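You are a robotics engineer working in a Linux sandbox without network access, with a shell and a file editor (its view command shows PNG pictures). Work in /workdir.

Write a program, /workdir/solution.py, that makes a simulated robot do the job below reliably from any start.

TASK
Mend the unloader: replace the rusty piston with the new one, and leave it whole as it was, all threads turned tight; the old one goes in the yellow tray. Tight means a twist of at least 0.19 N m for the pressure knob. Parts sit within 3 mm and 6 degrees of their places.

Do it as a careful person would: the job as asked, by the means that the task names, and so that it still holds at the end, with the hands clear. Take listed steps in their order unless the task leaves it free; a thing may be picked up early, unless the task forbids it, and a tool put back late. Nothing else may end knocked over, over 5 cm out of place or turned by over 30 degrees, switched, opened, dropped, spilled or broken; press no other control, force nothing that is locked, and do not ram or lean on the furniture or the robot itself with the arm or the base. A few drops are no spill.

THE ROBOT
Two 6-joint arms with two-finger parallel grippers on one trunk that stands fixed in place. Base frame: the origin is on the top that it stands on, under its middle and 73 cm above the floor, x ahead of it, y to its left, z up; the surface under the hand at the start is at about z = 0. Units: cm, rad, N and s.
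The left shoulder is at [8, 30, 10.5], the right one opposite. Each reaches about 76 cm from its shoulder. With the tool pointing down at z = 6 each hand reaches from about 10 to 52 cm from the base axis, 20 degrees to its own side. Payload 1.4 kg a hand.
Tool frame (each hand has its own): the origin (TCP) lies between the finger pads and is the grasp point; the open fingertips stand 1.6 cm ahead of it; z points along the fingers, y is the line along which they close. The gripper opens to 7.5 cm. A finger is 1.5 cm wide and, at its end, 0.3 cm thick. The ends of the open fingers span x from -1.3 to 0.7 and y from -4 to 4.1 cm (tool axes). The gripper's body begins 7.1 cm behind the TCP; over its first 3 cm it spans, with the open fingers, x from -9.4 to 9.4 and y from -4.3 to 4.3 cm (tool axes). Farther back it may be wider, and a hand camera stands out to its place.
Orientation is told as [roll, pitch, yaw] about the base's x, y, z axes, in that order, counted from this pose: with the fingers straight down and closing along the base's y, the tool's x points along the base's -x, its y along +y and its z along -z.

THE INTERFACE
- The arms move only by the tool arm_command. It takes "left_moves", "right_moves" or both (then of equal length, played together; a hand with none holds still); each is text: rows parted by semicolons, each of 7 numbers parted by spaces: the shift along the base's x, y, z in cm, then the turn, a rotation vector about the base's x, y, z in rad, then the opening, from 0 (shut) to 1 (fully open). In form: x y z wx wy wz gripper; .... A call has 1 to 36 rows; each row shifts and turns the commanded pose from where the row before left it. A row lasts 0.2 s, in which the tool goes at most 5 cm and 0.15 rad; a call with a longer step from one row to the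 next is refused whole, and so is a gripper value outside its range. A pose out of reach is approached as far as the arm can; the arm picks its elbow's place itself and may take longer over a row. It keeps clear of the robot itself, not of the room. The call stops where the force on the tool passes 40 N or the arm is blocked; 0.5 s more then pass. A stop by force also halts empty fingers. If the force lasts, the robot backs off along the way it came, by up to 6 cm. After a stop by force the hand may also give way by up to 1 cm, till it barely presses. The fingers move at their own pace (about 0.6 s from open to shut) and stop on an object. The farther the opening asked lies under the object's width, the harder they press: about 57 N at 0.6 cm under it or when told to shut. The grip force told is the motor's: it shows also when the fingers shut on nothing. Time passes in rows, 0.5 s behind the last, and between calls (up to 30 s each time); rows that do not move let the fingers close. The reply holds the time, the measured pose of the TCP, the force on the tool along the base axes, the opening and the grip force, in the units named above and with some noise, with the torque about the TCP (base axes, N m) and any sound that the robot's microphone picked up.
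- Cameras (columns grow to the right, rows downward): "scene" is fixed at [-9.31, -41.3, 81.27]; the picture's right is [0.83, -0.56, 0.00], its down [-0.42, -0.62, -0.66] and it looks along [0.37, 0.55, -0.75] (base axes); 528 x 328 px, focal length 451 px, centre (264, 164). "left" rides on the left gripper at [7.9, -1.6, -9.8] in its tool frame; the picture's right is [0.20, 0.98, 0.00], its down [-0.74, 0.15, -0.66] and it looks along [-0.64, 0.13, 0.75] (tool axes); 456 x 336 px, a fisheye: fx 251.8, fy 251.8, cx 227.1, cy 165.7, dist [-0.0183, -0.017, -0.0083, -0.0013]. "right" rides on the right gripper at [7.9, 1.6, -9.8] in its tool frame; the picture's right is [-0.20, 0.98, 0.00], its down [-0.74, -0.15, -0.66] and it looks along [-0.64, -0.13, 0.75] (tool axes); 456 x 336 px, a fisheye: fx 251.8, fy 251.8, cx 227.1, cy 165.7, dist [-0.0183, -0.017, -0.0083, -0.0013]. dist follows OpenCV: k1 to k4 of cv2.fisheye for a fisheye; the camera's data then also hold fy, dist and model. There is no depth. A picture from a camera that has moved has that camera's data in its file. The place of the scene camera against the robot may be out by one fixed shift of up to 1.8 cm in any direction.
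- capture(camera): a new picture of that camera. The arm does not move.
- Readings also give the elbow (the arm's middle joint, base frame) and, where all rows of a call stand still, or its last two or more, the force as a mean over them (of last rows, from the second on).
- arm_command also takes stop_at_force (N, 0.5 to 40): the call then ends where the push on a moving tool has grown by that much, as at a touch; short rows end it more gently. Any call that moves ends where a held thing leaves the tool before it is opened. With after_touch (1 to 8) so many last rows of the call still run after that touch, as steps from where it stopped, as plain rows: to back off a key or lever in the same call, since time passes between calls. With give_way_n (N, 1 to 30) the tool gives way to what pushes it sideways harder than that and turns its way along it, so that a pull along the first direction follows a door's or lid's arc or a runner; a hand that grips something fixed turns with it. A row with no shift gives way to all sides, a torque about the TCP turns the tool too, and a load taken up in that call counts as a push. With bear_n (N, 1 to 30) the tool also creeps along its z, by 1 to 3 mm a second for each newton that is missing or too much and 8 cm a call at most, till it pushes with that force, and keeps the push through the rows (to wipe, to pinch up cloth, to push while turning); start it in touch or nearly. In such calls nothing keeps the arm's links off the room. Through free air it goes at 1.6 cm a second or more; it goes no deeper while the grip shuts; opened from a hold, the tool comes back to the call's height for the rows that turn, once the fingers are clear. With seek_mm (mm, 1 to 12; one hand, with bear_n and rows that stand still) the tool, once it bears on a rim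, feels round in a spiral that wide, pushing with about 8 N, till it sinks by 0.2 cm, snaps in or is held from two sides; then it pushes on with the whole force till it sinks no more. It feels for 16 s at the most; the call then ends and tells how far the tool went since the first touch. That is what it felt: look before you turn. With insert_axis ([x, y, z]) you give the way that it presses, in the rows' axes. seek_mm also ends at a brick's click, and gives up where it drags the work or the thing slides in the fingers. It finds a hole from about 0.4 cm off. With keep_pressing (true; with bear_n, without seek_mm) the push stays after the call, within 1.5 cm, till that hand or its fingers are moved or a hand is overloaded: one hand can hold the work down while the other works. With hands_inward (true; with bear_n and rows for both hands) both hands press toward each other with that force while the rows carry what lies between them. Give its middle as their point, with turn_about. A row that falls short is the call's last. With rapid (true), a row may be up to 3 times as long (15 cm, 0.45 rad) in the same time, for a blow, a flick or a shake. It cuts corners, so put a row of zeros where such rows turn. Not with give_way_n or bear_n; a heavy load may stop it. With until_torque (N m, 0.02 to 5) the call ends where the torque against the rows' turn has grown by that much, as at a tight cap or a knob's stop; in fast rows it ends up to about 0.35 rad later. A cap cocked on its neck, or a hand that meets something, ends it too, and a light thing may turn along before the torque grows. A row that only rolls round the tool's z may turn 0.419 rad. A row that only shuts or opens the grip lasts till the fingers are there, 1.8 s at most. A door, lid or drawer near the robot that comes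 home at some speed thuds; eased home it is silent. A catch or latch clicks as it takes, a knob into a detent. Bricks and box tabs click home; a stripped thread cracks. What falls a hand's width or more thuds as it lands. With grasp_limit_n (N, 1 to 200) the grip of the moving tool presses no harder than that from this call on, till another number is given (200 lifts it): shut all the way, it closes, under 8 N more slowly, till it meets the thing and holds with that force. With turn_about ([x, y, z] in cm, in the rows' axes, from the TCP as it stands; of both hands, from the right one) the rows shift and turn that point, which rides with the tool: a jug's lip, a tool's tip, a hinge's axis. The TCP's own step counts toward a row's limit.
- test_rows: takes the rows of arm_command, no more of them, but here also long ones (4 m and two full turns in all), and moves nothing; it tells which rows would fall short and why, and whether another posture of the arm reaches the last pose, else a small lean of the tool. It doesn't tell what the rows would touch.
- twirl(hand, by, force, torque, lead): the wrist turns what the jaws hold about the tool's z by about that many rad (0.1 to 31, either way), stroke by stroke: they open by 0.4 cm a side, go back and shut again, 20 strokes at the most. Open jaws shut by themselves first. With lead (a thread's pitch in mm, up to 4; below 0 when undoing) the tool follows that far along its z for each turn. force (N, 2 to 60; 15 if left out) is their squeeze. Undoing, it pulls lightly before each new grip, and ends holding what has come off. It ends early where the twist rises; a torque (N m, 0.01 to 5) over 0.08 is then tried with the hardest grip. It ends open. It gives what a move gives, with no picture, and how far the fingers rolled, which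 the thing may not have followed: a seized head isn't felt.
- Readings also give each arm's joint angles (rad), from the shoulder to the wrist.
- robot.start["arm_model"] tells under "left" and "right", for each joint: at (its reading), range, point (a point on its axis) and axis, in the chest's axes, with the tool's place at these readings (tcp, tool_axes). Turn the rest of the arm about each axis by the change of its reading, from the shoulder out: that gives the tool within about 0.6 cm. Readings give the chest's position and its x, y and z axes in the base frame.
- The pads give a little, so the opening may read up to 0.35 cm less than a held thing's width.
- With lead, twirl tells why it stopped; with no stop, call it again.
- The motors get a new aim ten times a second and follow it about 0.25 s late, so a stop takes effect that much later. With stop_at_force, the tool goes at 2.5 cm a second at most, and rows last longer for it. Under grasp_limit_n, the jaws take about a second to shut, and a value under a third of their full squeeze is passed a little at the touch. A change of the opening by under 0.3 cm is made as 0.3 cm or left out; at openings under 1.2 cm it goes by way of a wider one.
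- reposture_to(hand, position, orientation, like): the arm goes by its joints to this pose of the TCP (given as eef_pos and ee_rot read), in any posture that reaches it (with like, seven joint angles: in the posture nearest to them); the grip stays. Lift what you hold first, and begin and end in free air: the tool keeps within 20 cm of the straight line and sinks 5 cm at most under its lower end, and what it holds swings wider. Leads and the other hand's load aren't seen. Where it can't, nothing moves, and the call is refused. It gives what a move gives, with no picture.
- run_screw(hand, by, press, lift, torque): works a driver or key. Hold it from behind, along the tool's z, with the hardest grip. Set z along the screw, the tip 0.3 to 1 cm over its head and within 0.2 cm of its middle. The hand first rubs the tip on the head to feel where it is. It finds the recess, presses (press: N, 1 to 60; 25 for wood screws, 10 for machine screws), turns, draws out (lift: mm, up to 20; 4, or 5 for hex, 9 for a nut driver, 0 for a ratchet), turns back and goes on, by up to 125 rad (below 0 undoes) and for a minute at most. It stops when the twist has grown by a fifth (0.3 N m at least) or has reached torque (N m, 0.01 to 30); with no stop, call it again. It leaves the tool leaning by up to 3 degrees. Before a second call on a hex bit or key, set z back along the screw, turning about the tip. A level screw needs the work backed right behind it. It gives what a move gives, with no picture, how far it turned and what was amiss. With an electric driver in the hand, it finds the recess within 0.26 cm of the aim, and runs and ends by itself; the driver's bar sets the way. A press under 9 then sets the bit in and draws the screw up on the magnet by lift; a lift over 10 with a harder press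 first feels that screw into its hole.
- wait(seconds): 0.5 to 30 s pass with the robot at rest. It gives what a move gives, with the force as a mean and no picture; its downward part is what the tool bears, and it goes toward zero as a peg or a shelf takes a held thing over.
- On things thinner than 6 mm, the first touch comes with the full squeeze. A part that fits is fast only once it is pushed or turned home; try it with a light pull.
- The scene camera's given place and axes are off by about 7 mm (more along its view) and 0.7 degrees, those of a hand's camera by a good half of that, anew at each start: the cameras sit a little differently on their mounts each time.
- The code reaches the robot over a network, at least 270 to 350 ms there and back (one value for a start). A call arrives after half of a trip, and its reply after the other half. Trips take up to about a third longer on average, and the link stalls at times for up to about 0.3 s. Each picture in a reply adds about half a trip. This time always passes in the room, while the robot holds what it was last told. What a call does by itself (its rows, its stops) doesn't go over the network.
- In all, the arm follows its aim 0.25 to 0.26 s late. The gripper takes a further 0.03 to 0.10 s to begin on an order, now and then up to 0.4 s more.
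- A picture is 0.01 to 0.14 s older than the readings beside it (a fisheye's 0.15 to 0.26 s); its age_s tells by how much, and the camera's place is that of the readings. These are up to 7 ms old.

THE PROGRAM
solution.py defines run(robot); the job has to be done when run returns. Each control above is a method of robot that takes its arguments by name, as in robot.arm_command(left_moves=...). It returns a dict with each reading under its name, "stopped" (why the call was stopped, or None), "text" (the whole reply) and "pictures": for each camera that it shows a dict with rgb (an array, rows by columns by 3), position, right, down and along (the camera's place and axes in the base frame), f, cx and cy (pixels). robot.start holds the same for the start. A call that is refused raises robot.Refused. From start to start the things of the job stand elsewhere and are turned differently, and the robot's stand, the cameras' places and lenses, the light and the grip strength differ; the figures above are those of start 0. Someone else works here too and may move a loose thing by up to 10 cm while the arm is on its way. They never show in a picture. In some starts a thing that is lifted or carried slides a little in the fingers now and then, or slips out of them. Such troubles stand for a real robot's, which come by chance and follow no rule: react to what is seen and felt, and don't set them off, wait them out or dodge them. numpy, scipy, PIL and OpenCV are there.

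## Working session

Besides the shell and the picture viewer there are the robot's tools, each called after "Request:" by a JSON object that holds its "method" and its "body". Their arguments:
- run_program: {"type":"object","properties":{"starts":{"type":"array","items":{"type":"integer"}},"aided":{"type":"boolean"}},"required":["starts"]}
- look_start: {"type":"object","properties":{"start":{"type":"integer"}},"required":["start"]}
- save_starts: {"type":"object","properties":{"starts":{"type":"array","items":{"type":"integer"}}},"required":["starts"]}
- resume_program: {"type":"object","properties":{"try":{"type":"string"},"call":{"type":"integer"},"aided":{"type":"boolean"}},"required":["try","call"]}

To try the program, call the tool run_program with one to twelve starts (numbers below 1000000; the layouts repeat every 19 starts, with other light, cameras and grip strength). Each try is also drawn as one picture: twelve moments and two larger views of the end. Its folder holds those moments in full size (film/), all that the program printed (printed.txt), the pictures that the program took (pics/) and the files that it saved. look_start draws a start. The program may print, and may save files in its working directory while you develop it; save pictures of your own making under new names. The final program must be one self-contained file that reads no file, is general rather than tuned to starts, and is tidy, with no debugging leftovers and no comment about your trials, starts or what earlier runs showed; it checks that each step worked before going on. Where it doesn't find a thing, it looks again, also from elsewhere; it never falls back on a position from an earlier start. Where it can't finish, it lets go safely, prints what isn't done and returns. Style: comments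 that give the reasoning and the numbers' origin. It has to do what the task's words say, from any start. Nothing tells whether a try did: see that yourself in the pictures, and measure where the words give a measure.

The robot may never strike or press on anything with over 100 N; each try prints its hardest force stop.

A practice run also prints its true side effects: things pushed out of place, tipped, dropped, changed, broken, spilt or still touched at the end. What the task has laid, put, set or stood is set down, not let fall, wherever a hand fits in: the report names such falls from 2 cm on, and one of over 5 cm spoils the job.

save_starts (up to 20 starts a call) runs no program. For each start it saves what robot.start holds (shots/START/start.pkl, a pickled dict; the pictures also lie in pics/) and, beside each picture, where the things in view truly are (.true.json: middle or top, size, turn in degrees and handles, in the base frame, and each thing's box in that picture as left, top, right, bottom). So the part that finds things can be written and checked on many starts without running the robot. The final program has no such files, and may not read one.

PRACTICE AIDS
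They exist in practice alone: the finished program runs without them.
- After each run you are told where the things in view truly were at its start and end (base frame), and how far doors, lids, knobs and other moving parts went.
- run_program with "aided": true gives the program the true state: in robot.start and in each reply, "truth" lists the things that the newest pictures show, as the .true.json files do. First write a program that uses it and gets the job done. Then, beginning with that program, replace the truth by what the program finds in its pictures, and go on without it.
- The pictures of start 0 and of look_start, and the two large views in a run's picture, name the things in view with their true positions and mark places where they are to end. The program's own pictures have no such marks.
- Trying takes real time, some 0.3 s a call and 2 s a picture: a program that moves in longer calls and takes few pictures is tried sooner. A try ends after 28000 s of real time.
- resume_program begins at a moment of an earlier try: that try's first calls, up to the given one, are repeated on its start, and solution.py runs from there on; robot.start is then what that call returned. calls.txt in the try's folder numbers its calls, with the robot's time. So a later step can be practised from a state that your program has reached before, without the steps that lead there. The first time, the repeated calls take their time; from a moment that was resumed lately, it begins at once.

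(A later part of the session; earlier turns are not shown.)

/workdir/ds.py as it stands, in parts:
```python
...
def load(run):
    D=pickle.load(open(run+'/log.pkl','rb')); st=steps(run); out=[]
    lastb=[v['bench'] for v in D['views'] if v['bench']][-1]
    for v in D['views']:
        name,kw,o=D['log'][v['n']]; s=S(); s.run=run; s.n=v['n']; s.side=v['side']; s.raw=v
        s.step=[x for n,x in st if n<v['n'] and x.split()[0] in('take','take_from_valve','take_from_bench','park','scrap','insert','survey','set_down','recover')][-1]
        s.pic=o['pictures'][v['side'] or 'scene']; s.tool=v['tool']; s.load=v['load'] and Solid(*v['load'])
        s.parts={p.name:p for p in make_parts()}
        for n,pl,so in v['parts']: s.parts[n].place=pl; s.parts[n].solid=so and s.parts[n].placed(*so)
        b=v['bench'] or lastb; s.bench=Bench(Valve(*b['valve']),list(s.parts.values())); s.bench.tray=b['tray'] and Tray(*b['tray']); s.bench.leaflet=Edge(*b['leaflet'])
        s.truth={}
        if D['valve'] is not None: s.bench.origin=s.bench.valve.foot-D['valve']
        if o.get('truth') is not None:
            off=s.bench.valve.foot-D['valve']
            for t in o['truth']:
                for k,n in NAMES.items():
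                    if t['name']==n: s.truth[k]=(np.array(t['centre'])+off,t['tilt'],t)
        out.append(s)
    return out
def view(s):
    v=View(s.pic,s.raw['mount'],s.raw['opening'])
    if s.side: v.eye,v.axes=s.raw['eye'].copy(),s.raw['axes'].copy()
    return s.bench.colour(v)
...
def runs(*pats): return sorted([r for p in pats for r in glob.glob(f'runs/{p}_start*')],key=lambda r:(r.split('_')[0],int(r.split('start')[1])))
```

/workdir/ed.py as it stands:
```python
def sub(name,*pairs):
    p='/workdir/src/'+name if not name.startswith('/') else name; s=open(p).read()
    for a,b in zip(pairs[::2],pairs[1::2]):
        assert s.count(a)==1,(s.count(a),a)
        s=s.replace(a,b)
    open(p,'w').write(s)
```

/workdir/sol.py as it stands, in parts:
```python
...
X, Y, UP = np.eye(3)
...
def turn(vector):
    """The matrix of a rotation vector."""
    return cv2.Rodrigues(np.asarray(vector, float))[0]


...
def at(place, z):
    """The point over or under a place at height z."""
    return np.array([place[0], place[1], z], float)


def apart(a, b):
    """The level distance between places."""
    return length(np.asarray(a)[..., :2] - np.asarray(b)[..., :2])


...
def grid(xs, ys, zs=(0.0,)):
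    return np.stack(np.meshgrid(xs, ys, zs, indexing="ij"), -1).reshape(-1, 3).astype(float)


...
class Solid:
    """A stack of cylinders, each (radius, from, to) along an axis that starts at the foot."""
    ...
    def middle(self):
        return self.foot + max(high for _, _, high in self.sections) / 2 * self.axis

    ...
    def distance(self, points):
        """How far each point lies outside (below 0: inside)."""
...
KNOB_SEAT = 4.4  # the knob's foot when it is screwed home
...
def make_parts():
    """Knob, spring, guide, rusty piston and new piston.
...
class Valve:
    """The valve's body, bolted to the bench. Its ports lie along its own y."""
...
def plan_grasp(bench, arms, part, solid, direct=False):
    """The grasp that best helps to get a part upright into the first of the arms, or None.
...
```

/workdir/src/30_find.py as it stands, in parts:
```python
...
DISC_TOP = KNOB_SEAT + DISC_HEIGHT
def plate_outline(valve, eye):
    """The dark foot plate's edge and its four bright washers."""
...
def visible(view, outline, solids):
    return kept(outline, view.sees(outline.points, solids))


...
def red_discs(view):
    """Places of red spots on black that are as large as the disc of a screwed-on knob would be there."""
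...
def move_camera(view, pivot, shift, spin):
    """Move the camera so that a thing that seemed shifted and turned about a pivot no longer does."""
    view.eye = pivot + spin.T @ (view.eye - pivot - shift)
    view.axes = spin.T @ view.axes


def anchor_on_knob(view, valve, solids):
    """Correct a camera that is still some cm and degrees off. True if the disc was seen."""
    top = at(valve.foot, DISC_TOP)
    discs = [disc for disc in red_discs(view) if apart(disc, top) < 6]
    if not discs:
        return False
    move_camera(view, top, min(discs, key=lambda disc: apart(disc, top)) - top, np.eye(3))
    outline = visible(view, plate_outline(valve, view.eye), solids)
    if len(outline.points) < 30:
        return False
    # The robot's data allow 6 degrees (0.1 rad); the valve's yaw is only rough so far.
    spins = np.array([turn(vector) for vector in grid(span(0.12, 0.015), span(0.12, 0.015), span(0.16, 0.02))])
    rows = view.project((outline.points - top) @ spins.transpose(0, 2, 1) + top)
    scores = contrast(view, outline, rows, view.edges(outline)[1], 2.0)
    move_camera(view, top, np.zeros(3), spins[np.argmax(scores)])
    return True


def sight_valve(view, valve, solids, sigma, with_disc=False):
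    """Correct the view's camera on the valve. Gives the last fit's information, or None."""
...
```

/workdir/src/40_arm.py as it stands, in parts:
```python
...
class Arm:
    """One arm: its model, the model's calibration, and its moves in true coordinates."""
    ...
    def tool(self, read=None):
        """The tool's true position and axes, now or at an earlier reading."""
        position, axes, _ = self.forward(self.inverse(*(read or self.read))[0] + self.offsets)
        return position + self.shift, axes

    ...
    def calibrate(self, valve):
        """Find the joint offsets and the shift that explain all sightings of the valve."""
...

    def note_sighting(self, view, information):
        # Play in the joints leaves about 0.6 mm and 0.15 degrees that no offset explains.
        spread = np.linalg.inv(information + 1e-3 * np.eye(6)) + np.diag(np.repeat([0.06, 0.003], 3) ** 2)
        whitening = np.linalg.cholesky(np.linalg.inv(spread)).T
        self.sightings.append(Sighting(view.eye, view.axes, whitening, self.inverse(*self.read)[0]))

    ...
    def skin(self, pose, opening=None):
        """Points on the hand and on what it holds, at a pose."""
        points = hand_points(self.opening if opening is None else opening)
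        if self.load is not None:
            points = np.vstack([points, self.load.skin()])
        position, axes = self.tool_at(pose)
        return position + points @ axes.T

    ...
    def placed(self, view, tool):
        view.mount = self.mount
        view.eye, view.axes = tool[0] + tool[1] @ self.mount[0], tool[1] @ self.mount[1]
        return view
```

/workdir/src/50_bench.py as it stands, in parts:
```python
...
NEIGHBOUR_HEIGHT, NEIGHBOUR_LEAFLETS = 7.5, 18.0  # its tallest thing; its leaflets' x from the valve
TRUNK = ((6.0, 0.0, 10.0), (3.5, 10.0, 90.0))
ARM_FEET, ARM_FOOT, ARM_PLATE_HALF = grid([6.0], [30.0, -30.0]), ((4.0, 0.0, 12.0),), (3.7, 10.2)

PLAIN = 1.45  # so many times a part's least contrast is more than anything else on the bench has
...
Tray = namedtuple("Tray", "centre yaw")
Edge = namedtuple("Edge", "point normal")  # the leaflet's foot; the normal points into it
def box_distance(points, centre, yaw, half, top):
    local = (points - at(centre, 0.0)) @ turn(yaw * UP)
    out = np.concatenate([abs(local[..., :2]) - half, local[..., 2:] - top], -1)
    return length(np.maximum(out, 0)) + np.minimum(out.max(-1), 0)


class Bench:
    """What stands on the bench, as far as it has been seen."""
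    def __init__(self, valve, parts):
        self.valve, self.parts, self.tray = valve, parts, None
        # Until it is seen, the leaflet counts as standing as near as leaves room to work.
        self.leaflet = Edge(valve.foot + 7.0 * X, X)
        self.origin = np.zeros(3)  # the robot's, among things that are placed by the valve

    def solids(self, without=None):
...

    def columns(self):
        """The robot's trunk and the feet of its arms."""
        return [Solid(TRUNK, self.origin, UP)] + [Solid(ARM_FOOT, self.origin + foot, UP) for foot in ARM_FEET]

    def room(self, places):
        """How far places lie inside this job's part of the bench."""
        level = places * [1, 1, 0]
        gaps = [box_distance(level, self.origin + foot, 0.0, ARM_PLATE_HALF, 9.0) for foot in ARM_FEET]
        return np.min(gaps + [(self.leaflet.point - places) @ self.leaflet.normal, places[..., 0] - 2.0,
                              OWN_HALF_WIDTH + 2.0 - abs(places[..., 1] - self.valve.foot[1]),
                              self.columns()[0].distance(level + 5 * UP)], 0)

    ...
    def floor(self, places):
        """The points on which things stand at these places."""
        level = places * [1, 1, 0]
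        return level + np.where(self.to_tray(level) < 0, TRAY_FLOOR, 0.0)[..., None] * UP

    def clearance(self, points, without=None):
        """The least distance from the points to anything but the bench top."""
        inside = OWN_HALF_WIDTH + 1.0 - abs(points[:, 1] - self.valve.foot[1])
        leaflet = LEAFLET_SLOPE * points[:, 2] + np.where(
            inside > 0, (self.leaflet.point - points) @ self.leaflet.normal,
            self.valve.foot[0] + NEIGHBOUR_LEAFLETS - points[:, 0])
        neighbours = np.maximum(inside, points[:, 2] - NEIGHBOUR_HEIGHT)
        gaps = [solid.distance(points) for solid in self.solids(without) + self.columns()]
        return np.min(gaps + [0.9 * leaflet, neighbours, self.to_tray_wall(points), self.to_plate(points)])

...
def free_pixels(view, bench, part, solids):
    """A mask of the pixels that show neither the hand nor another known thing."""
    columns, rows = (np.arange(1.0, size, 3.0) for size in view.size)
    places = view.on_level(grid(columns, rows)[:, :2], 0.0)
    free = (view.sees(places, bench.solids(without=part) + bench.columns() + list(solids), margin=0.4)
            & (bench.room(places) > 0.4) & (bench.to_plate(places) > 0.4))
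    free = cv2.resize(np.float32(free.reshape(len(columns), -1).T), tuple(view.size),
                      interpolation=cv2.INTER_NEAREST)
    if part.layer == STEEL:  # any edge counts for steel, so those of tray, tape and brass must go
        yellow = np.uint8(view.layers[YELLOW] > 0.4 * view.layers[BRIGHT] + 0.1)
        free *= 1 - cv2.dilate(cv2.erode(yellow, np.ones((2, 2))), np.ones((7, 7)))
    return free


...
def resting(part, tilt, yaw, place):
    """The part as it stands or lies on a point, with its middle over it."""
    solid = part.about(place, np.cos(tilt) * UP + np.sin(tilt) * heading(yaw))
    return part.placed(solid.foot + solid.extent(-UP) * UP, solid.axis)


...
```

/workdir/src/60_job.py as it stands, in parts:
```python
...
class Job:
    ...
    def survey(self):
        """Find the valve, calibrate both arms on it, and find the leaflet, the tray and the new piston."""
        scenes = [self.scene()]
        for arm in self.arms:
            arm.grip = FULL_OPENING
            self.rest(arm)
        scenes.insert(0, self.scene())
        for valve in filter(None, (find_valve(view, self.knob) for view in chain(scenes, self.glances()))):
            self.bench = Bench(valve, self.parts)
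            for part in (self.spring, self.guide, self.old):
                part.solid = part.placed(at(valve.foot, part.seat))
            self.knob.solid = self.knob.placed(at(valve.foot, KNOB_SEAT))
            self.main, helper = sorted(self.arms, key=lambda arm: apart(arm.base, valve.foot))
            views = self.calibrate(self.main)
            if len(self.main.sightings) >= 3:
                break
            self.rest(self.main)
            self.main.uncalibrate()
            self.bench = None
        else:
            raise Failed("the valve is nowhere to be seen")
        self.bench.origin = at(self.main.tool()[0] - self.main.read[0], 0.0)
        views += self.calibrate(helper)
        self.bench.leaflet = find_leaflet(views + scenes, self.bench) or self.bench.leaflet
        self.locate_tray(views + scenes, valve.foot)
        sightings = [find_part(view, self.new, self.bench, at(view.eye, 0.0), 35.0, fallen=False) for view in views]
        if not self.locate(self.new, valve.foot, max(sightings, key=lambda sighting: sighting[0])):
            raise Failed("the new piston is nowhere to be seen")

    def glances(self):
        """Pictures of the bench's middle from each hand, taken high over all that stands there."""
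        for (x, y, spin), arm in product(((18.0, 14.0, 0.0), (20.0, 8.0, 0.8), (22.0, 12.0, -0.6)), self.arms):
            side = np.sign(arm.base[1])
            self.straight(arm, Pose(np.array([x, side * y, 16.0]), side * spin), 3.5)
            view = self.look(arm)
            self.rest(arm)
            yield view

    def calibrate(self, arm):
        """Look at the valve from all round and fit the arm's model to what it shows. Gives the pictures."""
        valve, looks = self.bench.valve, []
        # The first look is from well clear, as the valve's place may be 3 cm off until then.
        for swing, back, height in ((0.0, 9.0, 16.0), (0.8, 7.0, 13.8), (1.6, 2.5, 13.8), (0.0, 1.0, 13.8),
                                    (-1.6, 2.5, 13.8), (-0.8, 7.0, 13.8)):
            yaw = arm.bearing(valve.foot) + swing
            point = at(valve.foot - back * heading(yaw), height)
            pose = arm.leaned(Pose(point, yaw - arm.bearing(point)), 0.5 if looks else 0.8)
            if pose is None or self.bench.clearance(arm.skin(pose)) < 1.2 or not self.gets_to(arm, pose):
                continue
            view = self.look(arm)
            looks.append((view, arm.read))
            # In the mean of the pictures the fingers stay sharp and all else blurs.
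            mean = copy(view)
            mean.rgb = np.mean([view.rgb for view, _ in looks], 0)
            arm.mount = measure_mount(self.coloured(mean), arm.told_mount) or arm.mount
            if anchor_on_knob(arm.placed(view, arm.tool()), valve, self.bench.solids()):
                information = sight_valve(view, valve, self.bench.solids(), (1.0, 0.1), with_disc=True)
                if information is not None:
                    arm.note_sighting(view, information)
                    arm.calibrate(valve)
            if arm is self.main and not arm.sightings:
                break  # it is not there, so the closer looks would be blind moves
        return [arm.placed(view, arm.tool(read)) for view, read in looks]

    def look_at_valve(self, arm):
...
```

Request:
{"method": "run_program", "body": {"starts": [21,22,32,37], "aided": true}}

```text
start 21: the program ran to its end; ended at 370 s after 183 calls; force stops 0; side effects: none; picture: runs/029_start21/film.png
truly, at the start (base frame, cm): pressure knob middle [34.5, 7.0, 7.4], turned -90.0 degrees; scrap top [24.4, -5.8, 0.4], turned -85.0 degrees; rotor middle [38.5, -31.0, 1.9], turned -90.0 degrees; red spray tip middle [37.9, 36.5, 2.1], turned -90.0 degrees; green spray tip middle [42.3, 36.5, 2.1], turned -90.0 degrees; nozzle cone middle [35.5, -23.0, 3.4], turned -90.0 degrees; black spray tip middle [33.5, 36.5, 2.1], turned -90.0 degrees; gauze filter middle [29.5, -31.0, 1.3], turned -90.0 degrees; white spray tip middle [29.1, 36.5, 2.1], turned -90.0 degrees; nozzle inlet body middle [35.5, -42.0, 2.2], turned -90.0 degrees; yellow spray tip middle [24.7, 36.5, 2.1], turned -90.0 degrees; hour meter middle [23.5, 44.0, 1.3], turned -102.0 degrees; leaflet middle [62.9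, -42.0, 13.3], turned -90.0 degrees; control panel middle [37.0, 56.5, 2.3], turned -90.0 degrees; leaflet middle [57.5, 6.8, 13.3], turned -86.0 degrees; pressure gauge middle [23.3, 52.0, 1.4], turned -65.0 degrees
truly, at the end (base frame, cm): new piston middle [21.5, 12.2, 0.8], turned 81.0 degrees; piston guide middle [26.5, 16.5, 1.1], turned -88.0 degrees; blue spring middle [36.3, 18.7, 1.6], turned -44.0 degrees; pressure knob middle [24.2, 7.9, 3.0], turned -52.0 degrees; rusty piston middle [24.5, -5.6, 2.6], turned -173.0 degrees; scrap top [24.4, -5.8, 0.4], turned -85.0 degrees; yellow spray tip middle [24.7, 36.5, 2.1], turned -90.0 degrees; white spray tip middle [29.1, 36.5, 2.1], turned -90.0 degrees; black spray tip middle [33.5, 36.5, 2.1], turned -90.0 degrees; hour meter middle [23.5, 44.0, 1.3], turned -102.0 degrees; gauze filter middle [29.5, -31.0, 1.3], turned -90.0 degrees; red spray tip middle [37.9, 36.5, 2.1], turned -90.0 degrees; green spray tip middle [42.3, 36.5, 2.1], turned -90.0 degrees; nozzle cone middle [35.5, -23.0, 3.4], turned -90.0 degrees; nozzle inlet body middle [35.5, -42.0, 2.2], turned -90.0 degrees; rotor middle [38.5, -31.0, 1.9], turned -90.0 degrees
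['Stopped: no hand can get at the new piston. Not done: new piston to the valve, guide to the valve, spring to the valve, knob to the valve.', 'END', 'cpu 53 t 369.5 calls 183']

start 22: the program ran to its end; ended at 425 s after 242 calls; force stops 0; side effects: none; picture: runs/029_start22/film.png
truly, at the start (base frame, cm): new piston middle [29.6, -9.5, 2.2], turned 134.0 degrees; pressure knob middle [34.5, 2.0, 7.4], turned -90.0 degrees; scrap top [19.3, 7.3, 0.4], turned 152.0 degrees; red spray tip middle [37.9, 31.5, 2.1], turned -90.0 degrees; green spray tip middle [42.3, 31.5, 2.1], turned -90.0 degrees; black spray tip middle [33.5, 31.5, 2.1], turned -90.0 degrees; nozzle cone middle [35.5, -28.0, 3.4], turned -90.0 degrees; rotor middle [38.5, -36.0, 1.9], turned -90.0 degrees; white spray tip middle [29.1, 31.5, 2.1], turned -90.0 degrees; gauze filter middle [29.5, -36.0, 1.3], turned -90.0 degrees; yellow spray tip middle [24.7, 31.5, 2.1], turned -90.0 degrees; hour meter middle [23.5, 39.0, 1.3], turned -102.0 degrees; nozzle inlet body middle [35.5, -47.0, 2.2], turned -90.0 degrees; control panel middle [37.0, 51.5, 2.3], turned -90.0 degrees; pressure gauge middle [23.3, 47.0, 1.4], turned -65.0 degrees; leaflet middle [52.3, 7.2, 13.3], turned -90.0 degrees
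truly, at the end (base frame, cm): new piston middle [34.5, 2.0, 5.2], turned 150.0 degrees; piston guide middle [34.5, 2.0, 5.9], turned 176.0 degrees; blue spring middle [29.1, 8.7, 1.3], turned -170.0 degrees; pressure knob middle [34.3, 13.7, 3.0], turned 49.0 degrees; rusty piston middle [21.9, 10.3, 1.2], turned 125.0 degrees; scrap top [19.4, 7.5, 0.4], turned 152.0 degrees; yellow spray tip middle [24.7, 31.5, 2.1], turned -90.0 degrees; white spray tip middle [29.1, 31.5, 2.1], turned -90.0 degrees; gauze filter middle [29.5, -36.0, 1.3], turned -90.0 degrees; hour meter middle [23.5, 39.0, 1.3], turned -102.0 degrees; nozzle cone middle [35.5, -28.0, 3.4], turned -90.0 degrees; black spray tip middle [33.5, 31.5, 2.1], turned -90.0 degrees; rotor middle [38.5, -36.0, 1.9], turned -90.0 degrees; pressure gauge middle [23.3, 47.0, 1.4], turned -65.0 degrees; red spray tip middle [37.9, 31.5, 2.1], turned -90.0 degrees; nozzle inlet body middle [35.5, -47.0, 2.2], turned -90.0 degrees
['Stopped: no hand can get at the spring. Not done: spring to the valve, knob to the valve.', 'END', 'cpu 41 t 424.4 calls 242']

start 32: the program ran to its end; ended at 565 s after 340 calls; force stops 0; side effects: none; picture: runs/029_start32/film.png
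truly, at the start (base frame, cm): new piston middle [25.6, 7.2, 2.2], turned 10.0 degrees; pressure knob middle [29.5, -3.0, 7.4], turned -90.0 degrees; scrap top [26.5, -16.8, 0.4], turned -89.0 degrees; green spray tip middle [37.3, 26.5, 2.1], turned -90.0 degrees; red spray tip middle [32.9, 26.5, 2.1], turned -90.0 degrees; nozzle cone middle [30.5, -33.0, 3.4], turned -90.0 degrees; black spray tip middle [28.5, 26.5, 2.1], turned -90.0 degrees; rotor middle [33.5, -41.0, 1.9], turned -90.0 degrees; white spray tip middle [24.1, 26.5, 2.1], turned -90.0 degrees; control panel middle [32.0, 46.5, 2.3], turned -90.0 degrees; yellow tray middle [26.5, -16.8, 1.1], turned -89.0 degrees; gauze filter middle [24.5, -41.0, 1.3], turned -90.0 degrees; hour meter middle [18.5, 34.0, 1.3], turned -102.0 degrees; leaflet middle [57.9, 46.5, 13.3], turned -90.0 degrees; nozzle inlet body middle [30.5, -52.0, 2.2], turned -90.0 degrees; pressure gauge middle [18.3, 42.0, 1.4], turned -65.0 degrees
truly, at the end (base frame, cm): new piston middle [29.5, -3.0, 5.2], turned -8.0 degrees; pressure knob middle [29.5, -3.0, 7.4], turned 71.0 degrees; rusty piston middle [26.6, -17.1, 2.6], turned -110.0 degrees; scrap top [26.5, -16.8, 0.4], turned -89.0 degrees; pressure gauge middle [18.3, 42.0, 1.4], turned -65.0 degrees; nozzle cone middle [30.5, -33.0, 3.4], turned -90.0 degrees; gauze filter middle [24.5, -41.0, 1.3], turned -90.0 degrees; yellow tray middle [26.5, -16.8, 1.1], turned -89.0 degrees; control panel middle [32.0, 46.5, 2.3], turned -90.0 degrees; rotor middle [33.5, -41.0, 1.9], turned -90.0 degrees; nozzle inlet body middle [30.5, -52.0, 2.2], turned -90.0 degrees; leaflet middle [57.9, 46.5, 13.3], turned -90.0 degrees; leaflet middle [55.3, -3.1, 13.3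], turned -91.0 degrees; leaflet middle [57.9, -52.0, 13.3], turned -90.0 degrees
['END', 'cpu 25 t 564.6 calls 340']

start 37: the program ran to its end; ended at 572 s after 347 calls; force stops 0; side effects: none; picture: runs/029_start37/film.png
truly, at the start (base frame, cm): new piston middle [32.8, -9.6, 2.2], turned 102.0 degrees; pressure knob middle [34.5, 2.0, 7.4], turned -90.0 degrees; scrap top [22.3, -2.6, 0.4], turned -93.0 degrees; red spray tip middle [37.9, 31.5, 2.1], turned -90.0 degrees; green spray tip middle [42.3, 31.5, 2.1], turned -90.0 degrees; nozzle cone middle [35.5, -28.0, 3.4], turned -90.0 degrees; black spray tip middle [33.5, 31.5, 2.1], turned -90.0 degrees; rotor middle [38.5, -36.0, 1.9], turned -90.0 degrees; white spray tip middle [29.1, 31.5, 2.1], turned -90.0 degrees; gauze filter middle [29.5, -36.0, 1.3], turned -90.0 degrees; yellow spray tip middle [24.7, 31.5, 2.1], turned -90.0 degrees; nozzle inlet body middle [35.5, -47.0, 2.2], turned -90.0 degrees; hour meter middle [23.5, 39.0, 1.3], turned -102.0 degrees; control panel middle [37.0, 51.5, 2.3], turned -90.0 degrees; pressure gauge middle [23.3, 47.0, 1.4], turned -65.0 degrees; leaflet middle [57.6, 6.9, 13.3], turned -94.0 degrees
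truly, at the end (base frame, cm): pressure knob middle [34.5, 2.0, 7.4], turned 63.0 degrees; rusty piston middle [22.2, -2.8, 2.6], turned -108.0 degrees; scrap top [22.3, -2.6, 0.4], turned -93.0 degrees; gauze filter middle [29.5, -36.0, 1.3], turned -90.0 degrees; yellow spray tip middle [24.7, 31.5, 2.1], turned -90.0 degrees; nozzle cone middle [35.5, -28.0, 3.4], turned -90.0 degrees; white spray tip middle [29.1, 31.5, 2.1], turned -90.0 degrees; rotor middle [38.5, -36.0, 1.9], turned -90.0 degrees; black spray tip middle [33.5, 31.5, 2.1], turned -90.0 degrees; nozzle inlet body middle [35.5, -47.0, 2.2], turned -90.0 degrees; red spray tip middle [37.9, 31.5, 2.1], turned -90.0 degrees; green spray tip middle [42.3, 31.5, 2.1], turned -90.0 degrees; control panel middle [37.0, 51.5, 2.3], turned -90.0 degrees; yellow tray middle [22.3, -2.6, 1.1], turned -93.0 degrees; leaflet middle [62.9, -47.0, 13.3], turned -90.0 degrees
['END', 'cpu 26 t 572.0 calls 347']
```

```bash
cd /workdir; python anom.py runs/029_start* | grep -v HELD | cut -c1-220; tail -22 runs/029_start21/out.txt | cut -c1-200; tail -22 runs/029_start22/out.txt | cut -c1-200
```

```text
runs/029_start21 wiggles 0 {'take': 6, 'park': 3, 'inse': 1} cpu 53 t 369.5 calls 183
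    |   PART new piston #47 [ 1.24  1.59 -0.05] tilt 0 believed 0 same at [16.72 18.79  2.2 ]
     TRAY err [ 1.24 -1.11] 5.267614147894051
   park left spring #112 t226 |   DROP drop=spring:bench:0.9
   recover spring #117 t236.4 | > recover spring #117 t236.4
   recover spring #117 t236.4 |   PART spring #121 [ 1.23 -0.27  0.33] tilt 0 believed 0 same at [33.43 18.95  1.15]
   scrap left rusty piston #1 |   PART rusty piston #162 [-1.32  1.27 -0.09] tilt 0 believed 0 same at [24.18 -6.89  2.64]
   take_bench new piston #162 |   PART new piston #165 [1.09 1.59 0.11] tilt 0 believed 0 same at [16.87 18.79  2.04]
   take_bench new piston #162 |   PART new piston #167 [ 1.2   1.57 -0.03] tilt 0 believed 0 same at [16.76 18.81  2.18]
   take_bench new piston #162 |   PART new piston #169 [ 1.28  1.64 -0.04] tilt 0 believed 0 same at [16.69 18.74  2.19]
   insert left new piston #17 |   DROP drop=new:valve:0.9
   recover new piston #178 t3 | > recover new piston #178 t344.4
   take_bench new piston #182 |   GRASP new piston None
   take_bench new piston #182 | Stopped: no hand can get at the new piston. Not done: new piston to the valve, guide to the valve, spring to the valve, knob to the valve.
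runs/029_start22 wiggles 2 {'take': 8, 'park': 3, 'inse': 3} cpu 41 t 424.4 calls 242
   scrap left rusty piston #1 |   DROP drop=rusty:tray:0.9
   recover rusty piston #155  | > recover rusty piston #155 t281.2
   recover rusty piston #155  |   GRASP rusty piston None
   insert left spring #232 t3 |   DROP drop=spring:valve:0.9
   recover spring #237 t405.6 | > recover spring #237 t405.6
   take_bench spring #241 t41 |   GRASP spring None
   take_bench spring #241 t41 | Stopped: no hand can get at the spring. Not done: spring to the valve, knob to the valve.
runs/029_start32 wiggles 4 {'take': 8, 'park': 3, 'inse': 4} cpu 25 t 564.6 calls 340
     CAL left 4 of 6 dq
   park right spring #107 t21 |   SLID spring #111 [0.01 0.01 0.63]
runs/029_start37 wiggles 4 {'take': 8, 'park': 3, 'inse': 4} cpu 26 t 572.0 calls 347
    |   PART new piston #41 [ 1.54 -0.25  0.08] tilt 0 believed 0 same at [ 31.21 -11.08   2.07]
     TRAY err [-0.65  1.42] -6.785908681684759
   park left spring #105 t213 |   PART spring #117 [-1.49  0.02  0.14] tilt 0 believed 0 same at [34.44 12.15  1.34]
   park left guide #128 t243. |   PART guide #141 [-1.42  0.93  0.1 ] tilt 0 believed 0 same at [42.07 10.54  0.93]
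   scrap left rusty piston #1 |   PART rusty piston #162 [ 0.48 -1.61 -0.07] tilt 0 believed 0 same at [21.67 -2.93  2.62]
   take_bench new piston #162 |   PART new piston #167 [ 1.22 -0.42  0.23] tilt 0 believed 0 same at [ 31.54 -10.91   1.92]
   take_bench new piston #162 |   PART new piston #172 [ 1.21 -0.46  0.19] tilt 0 believed 0 same at [ 31.54 -10.87   1.96]
   take_bench guide #198 t333 |   PART guide #201 [-1.48  0.86  0.07] tilt 0 believed 0 same at [42.13 10.61  0.96]
   take_bench guide #198 t333 |   PART guide #203 [-1.48  0.9   0.1 ] tilt 0 believed 0 same at [42.13 10.57  0.92]
   take_bench guide #198 t333 |   PART guide #206 [-1.38  1.    0.17] tilt 0 believed 0 same at [42.04 10.47  0.85]
   take_bench spring #235 t38 |   PART spring #238 [-1.56 -0.12  0.23] tilt 0 believed 0 same at [34.51 12.29  1.25]
   take_bench spring #235 t38 |   PART spring #240 [-1.53 -0.03  0.1 ] tilt 0 believed 0 same at [34.48 12.2   1.37]
   take_bench spring #235 t38 |   PART spring #244 [-1.46  0.1   0.11] tilt 0 believed 0 same at [34.42 12.07  1.36]
   #172 t332.3 l n3 [19.24, 20.0, 6.54] [-0.016, -0.005, -0.684] F[-1.2, 0.2, -1.7] Tz-0.01 op1.06  
  HELD new piston #173 true-believed (tool axes) [-0.06  2.07  0.07] tilt 1 believed 0.3
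> insert left new piston #173 t332.3
   #175 t337.7 l n17 [34.55, 6.83, 10.78] [-0.018, -0.016, -0.592] F[0.3, 0.1, -0.2] Tz-0.02 op1.06  
  DROP drop=new:valve:0.9
   #176 t339.1 l n3 [29.57, 11.69, 10.58] [-0.016, -0.009, -0.59] F[1.9, -1.7, 0.0] Tz0.01 op1.06  
   #177 t343.1 l n15 [26.25, 11.62, 7.54] [-0.094, -0.878, 0.182] F[-0.2, -0.6, 1.6] Tz0.01 op1.06  
   #178 t344.4 l n1 [26.41, 11.55, 7.6] [-0.1, -0.88, 0.183] F[-1.0, -0.8, 0.2] Tz0.01 op4.36  
> recover new piston #178 t344.4
   #179 t345.4 l n1 [26.41, 11.55, 7.6] [-0.1, -0.88, 0.183] F[0.3, -1.3, -0.1] Tz-0.01 op4.36  
> locate new piston #179 t345.4
   #181 t351.4 l n17 [22.98, 14.34, 12.01] [-0.011, -0.023, -0.883] F[-0.5, 0.8, 0.6] Tz0.01 op7.48  
  FOUND new piston #182 r28.0 0.37 (array([19.86, 11.06,  0.84]), 95)
  PART new piston #182 [-0.05  1.12 -0.04] tilt 96 believed 95 same at [19.86 11.06  0.84]
> take_from_bench new piston #182 t351.4
  GRASP new piston None
Stopped: no hand can get at the new piston. Not done: new piston to the valve, guide to the valve, spring to the valve, knob to the valve.
> withdraw  #182 t351.4
> rest left #182 t351.4
   #183 t369.5 l n15 [25.46, 33.96, 15.89] [-0.014, -0.021, 0.161] F[0.6, -0.5, -0.9] Tz-0.01 op7.48  
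END
cpu 53 t 369.5 calls 183
   #231 t394.3 l n3 [25.71, -2.68, 4.4] [-0.04, -0.014, -1.3] F[1.0, -1.9, -0.3] Tz-0.01 op2.5  
  HELD spring #232 true-believed (tool axes) [-0.33  0.2   0.17] tilt 0 believed 0.3
> insert left spring #232 t394.3
   #234 t398.8 l n13 [34.4, 1.66, 10.43] [-0.042, -0.017, -1.047] F[-0.5, 0.9, -1.0] Tz0.02 op2.5  
  DROP drop=spring:valve:0.9
   #235 t400.4 l n3 [29.6, 6.45, 10.04] [-0.042, -0.014, -1.049] F[2.5, -3.1, 0.2] Tz0.04 op2.5  
   #236 t404.3 l n15 [28.97, 7.99, 6.83] [-0.021, -0.927, -1.402] F[0.2, 0.2, 0.6] Tz0.03 op2.5  
   #237 t405.6 l n1 [28.96, 7.97, 6.82] [-0.021, -0.925, -1.403] F[0.5, 0.6, 0.5] Tz0.0 op5.11  
> recover spring #237 t405.6
   #238 t406.6 l n1 [28.96, 7.97, 6.82] [-0.021, -0.925, -1.403] F[-0.1, 0.7, -0.6] Tz-0.02 op5.11  
> locate spring #238 t406.6
   #240 t412.0 l n15 [22.18, 1.41, 12.48] [-0.045, -0.01, -1.024] F[0.2, 1.3, -0.2] Tz-0.02 op7.51  
  FOUND spring #241 r28.0 0.72 (array([28.21,  9.28,  1.15]), 90)
  PART spring #241 [-0.35 -0.07  0.15] tilt 90 believed 90 same at [28.21  9.28  1.15]
> take_from_bench spring #241 t412.0
  GRASP spring None
Stopped: no hand can get at the spring. Not done: spring to the valve, knob to the valve.
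> withdraw  #241 t412.0
> rest left #241 t412.0
   #242 t424.4 l n21 [21.36, 31.66, 16.3] [-0.044, 0.0, 0.239] F[-0.3, 0.5, -0.5] Tz0.0 op7.51  
END
cpu 41 t 424.4 calls 242
```

View /workdir/runs/029_start21/film.png

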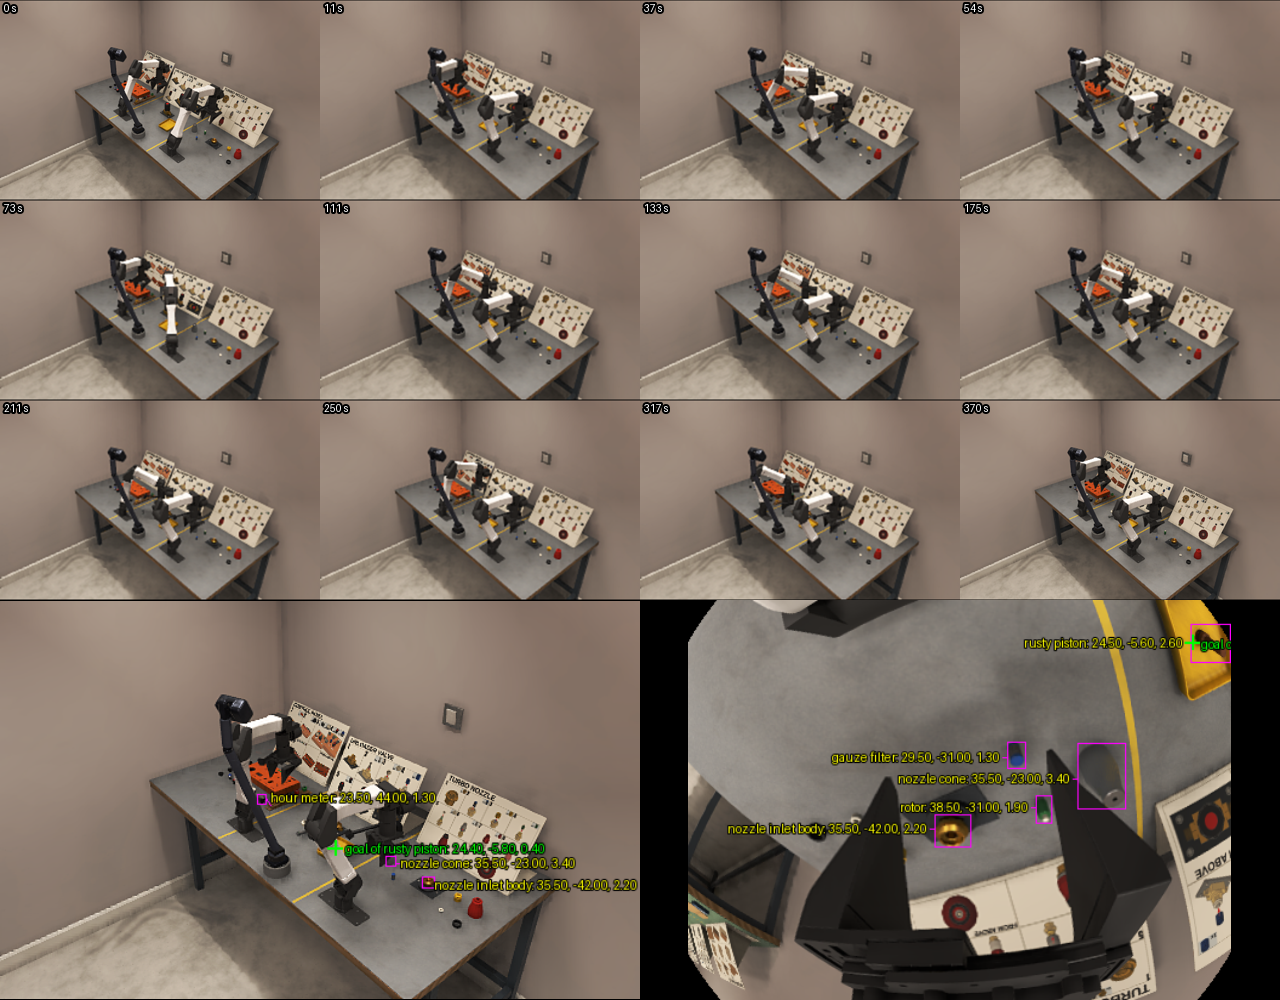

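```bash
cd /workdir && python - <<'E'
from ed import sub
sub('40_arm.py','''    def note_sighting(self, view, information):
''','''    def rebase(self, valve):
        """The valve as this arm's readings place it, which beats the first picture's guess.

        So the valve takes over the turn and the level shift that the calibration gave the arm.
        """
        way, yaw = valve.foot - self.tool()[0], -self.offsets[0] * self.hinges[0][2]
        self.offsets[0] = 0.0
        self.shift += at(self.read[0] - self.tool()[0], 0.0)
        return Valve(at(self.read[0] + turn(yaw * UP) @ way, 0.0), valve.yaw + yaw)

    def note_sighting(self, view, information):
''')
sub('30_find.py','''def anchor_on_knob(view, valve, solids):
    """Correct a camera that is still some cm and degrees off. True if the disc was seen."""
    top = at(valve.foot, DISC_TOP)
    discs = [disc for disc in red_discs(view) if apart(disc, top) < 6]
    if not discs:
        return False
    move_camera(view, top, min(discs, key=lambda disc: apart(disc, top)) - top, np.eye(3))
    outline = visible(view, plate_outline(valve, view.eye), solids)
    if len(outline.points) < 30:
        return False
''','''def anchor_on_knob(view, valve):
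    """Shift a camera that is some cm off till the knob's disc is in its place. True if that was seen."""
    top = at(valve.foot, DISC_TOP)
    discs = [disc for disc in red_discs(view) if apart(disc, top) < 6]
    if discs:
        move_camera(view, top, min(discs, key=lambda disc: apart(disc, top)) - top, np.eye(3))
    return bool(discs)


def swing_onto_plate(view, valve, solids):
    """Turn an anchored camera about the disc till the plate is about in its place. True if that shows."""
    top, outline = at(valve.foot, DISC_TOP), visible(view, plate_outline(valve, view.eye), solids)
    if len(outline.points) < 30:
        return False
''')
sub('50_bench.py','''        self.origin = np.zeros(3)  # the robot's, among things that are placed by the valve
''','','''    def columns(self):
        """The robot's trunk and the feet of its arms."""
        return [Solid(TRUNK, self.origin, UP)] + [Solid(ARM_FOOT, self.origin + foot, UP) for foot in ARM_FEET]

''','','''        gaps = [box_distance(level, self.origin + foot, 0.0, ARM_PLATE_HALF, 9.0) for foot in ARM_FEET]
''','''        gaps = [box_distance(level, column.foot, 0.0, ARM_PLATE_HALF, 9.0) for column in ARM_FEET]
''','''self.columns()[0].distance(level + 5 * UP)''','''TRUNK.distance(level + 5 * UP)''',
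'''for solid in self.solids(without) + self.columns()]''','''for solid in self.solids(without) + [TRUNK, *ARM_FEET]]''',
'''bench.solids(without=part) + bench.columns() + list(solids), margin''','''bench.solids(without=part) + [TRUNK, *ARM_FEET, *solids], margin''',
'''TRUNK = ((6.0, 0.0, 10.0), (3.5, 10.0, 90.0))
ARM_FEET, ARM_FOOT, ARM_PLATE_HALF = grid([6.0], [30.0, -30.0]), ((4.0, 0.0, 12.0),), (3.7, 10.2)
''','''TRUNK = Solid(((6.0, 0.0, 10.0), (3.5, 10.0, 90.0)), np.zeros(3), UP)
ARM_FEET = [Solid(((4.0, 0.0, 12.0),), foot, UP) for foot in grid([6.0], [30.0, -30.0])]
ARM_PLATE_HALF = (3.7, 10.2)
''')
sub('60_job.py','''            self.bench = Bench(valve, self.parts)
            for part in (self.spring, self.guide, self.old):
                part.solid = part.placed(at(valve.foot, part.seat))
            self.knob.solid = self.knob.placed(at(valve.foot, KNOB_SEAT))
            self.main, helper = sorted(self.arms, key=lambda arm: apart(arm.base, valve.foot))
            views = self.calibrate(self.main)
''','''            self.start_from(valve)
            self.main, helper = sorted(self.arms, key=lambda arm: apart(arm.base, valve.foot))
            looks = self.calibrate(self.main)
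''','''        self.bench.origin = at(self.main.tool()[0] - self.main.read[0], 0.0)
        views += self.calibrate(helper)
''','''        valve = self.main.rebase(valve)
        self.start_from(valve)
        views = [arm.placed(view, arm.tool(read)) for arm, view, read in looks + self.calibrate(helper)]
        scenes = [view for view in scenes if anchor_on_knob(view, valve)]
''','''    def glances(self):
''','''    def start_from(self, valve):
        """Take a valve, with its parts in it and its knob on, as the middle of the bench."""
        self.bench = Bench(valve, self.parts)
        for part in (self.spring, self.guide, self.old):
            part.solid = part.placed(at(valve.foot, part.seat))
        self.knob.solid = self.knob.placed(at(valve.foot, KNOB_SEAT))

    def glances(self):
''','''        """Look at the valve from all round and fit the arm's model to what it shows. Gives the pictures."""
        valve, looks = self.bench.valve, []
''','''        """Look at the valve from all round and fit the arm's model to what it shows.

        Gives the looks: the arm, each picture, and the tool's pose as it was read.
        """
        valve, solids, looks = self.bench.valve, self.bench.solids(), []
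''','''            looks.append((view, arm.read))
''','''            looks.append((arm, view, arm.read))
''','''for view, _ in looks], 0)''','''for _, view, _ in looks], 0)''','''            if anchor_on_knob(arm.placed(view, arm.tool()), valve, self.bench.solids()):
                information = sight_valve(view, valve, self.bench.solids(), (1.0, 0.1), with_disc=True)
''','''            if anchor_on_knob(arm.placed(view, arm.tool()), valve) and swing_onto_plate(view, valve, solids):
                information = sight_valve(view, valve, solids, (1.0, 0.1), with_disc=True)
''','''        return [arm.placed(view, arm.tool(read)) for view, read in looks]
''','''        return looks
''')
sub('/workdir/ds.py','''        if D['valve'] is not None: s.bench.origin=s.bench.valve.foot-D['valve']
''','')
E
python build.py; grep -n "origin\|columns()" src/*.py
cat > t40.py <<'E'
# coverage of grasp plans for fallen parts
from ds import *
import sys,pickle,time,collections
class R: pass
def arms_of(run):
    D=pickle.load(open(run+'/log.pkl','rb')); r=R(); r.start=D['log'][0][2]
    return [Arm(r,'left'),Arm(r,'right')]
Arm.permits=lambda s,p: True
def cases(n,seed=0):
    rng=np.random.default_rng(seed); out=[]
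    B=[]
    for r in runs('021','023','029'):
        D=load(r); c=[s for s in D if s.step.startswith('take_from_bench') and 'new' in s.step]
        if c: B.append((r,c[0].raw,arms_of(r)))
    while len(out)<n:
        r,raw,arms=B[rng.integers(len(B))]
        parts={p.name:p for p in make_parts()}
        for nm,pl,so in raw['parts']: parts[nm].place=pl; parts[nm].solid=so and parts[nm].placed(*so)
        b=raw['bench']; bench=Bench(Valve(*b['valve']),list(parts.values())); bench.tray=Tray(*b['tray']); bench.leaflet=Edge(*b['leaflet'])
        part=parts[rng.choice(['knob','spring','guide','new piston'])]
        a=rng.uniform(); p=at(bench.valve.foot*a+part.solid.foot*(1-a),0)+np.r_[rng.normal(0,3,2),0]
        tilt=rng.choice([0,part.tilts[0],part.tilts[0],part.tilts[-1]]); so=resting(part,tilt,rng.uniform(0,6.28),bench.floor(p))
        pts=np.vstack([so.skin(),so.middle[None]])
        if bench.clearance(pts,without=part)<.05 or bench.room(p[None])[0]<1: continue
        part.solid=so; out.append((bench,sorted(arms,key=lambda a:apart(a.base,bench.valve.foot)),part))
    return out
if __name__=='__main__':
    C=collections.defaultdict(collections.Counter); t=time.time()
    for bench,arms,part in cases(int(sys.argv[1])):
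        g=plan_grasp(bench,arms,part,part.solid)
        k='none' if g is None else 'lean' if g.pitch else 'top'
        if g is None:
            others=[p for p in bench.parts if p is not part and p.solid is not None]
            o=min(others,key=lambda p:apart(p.solid.middle,part.solid.middle)); o.solid=None
            if plan_grasp(bench,arms,part,part.solid): k='blocker'
        C[part.name,round(np.degrees(part.solid.tilt))][k]+=1
    for k in sorted(C): print(k,dict(C[k]))
    print(time.time()-t)
E
python t40.py 300
```

```text
('guide', 0) {'top': 22}
('guide', 53) {'none': 7, 'lean': 26, 'blocker': 5, 'top': 10}
('guide', 180) {'lean': 13, 'blocker': 2, 'top': 3}
('knob', 0) {'top': 14}
('knob', 90) {'lean': 17, 'blocker': 1, 'top': 11, 'none': 6}
('knob', 180) {'lean': 16}
('new piston', 0) {'top': 20}
('new piston', 95) {'lean': 14, 'none': 7, 'top': 31, 'blocker': 1}
('spring', 0) {'top': 17, 'lean': 2}
('spring', 90) {'none': 13, 'top': 36, 'blocker': 1, 'lean': 5}
29.798324823379517
```

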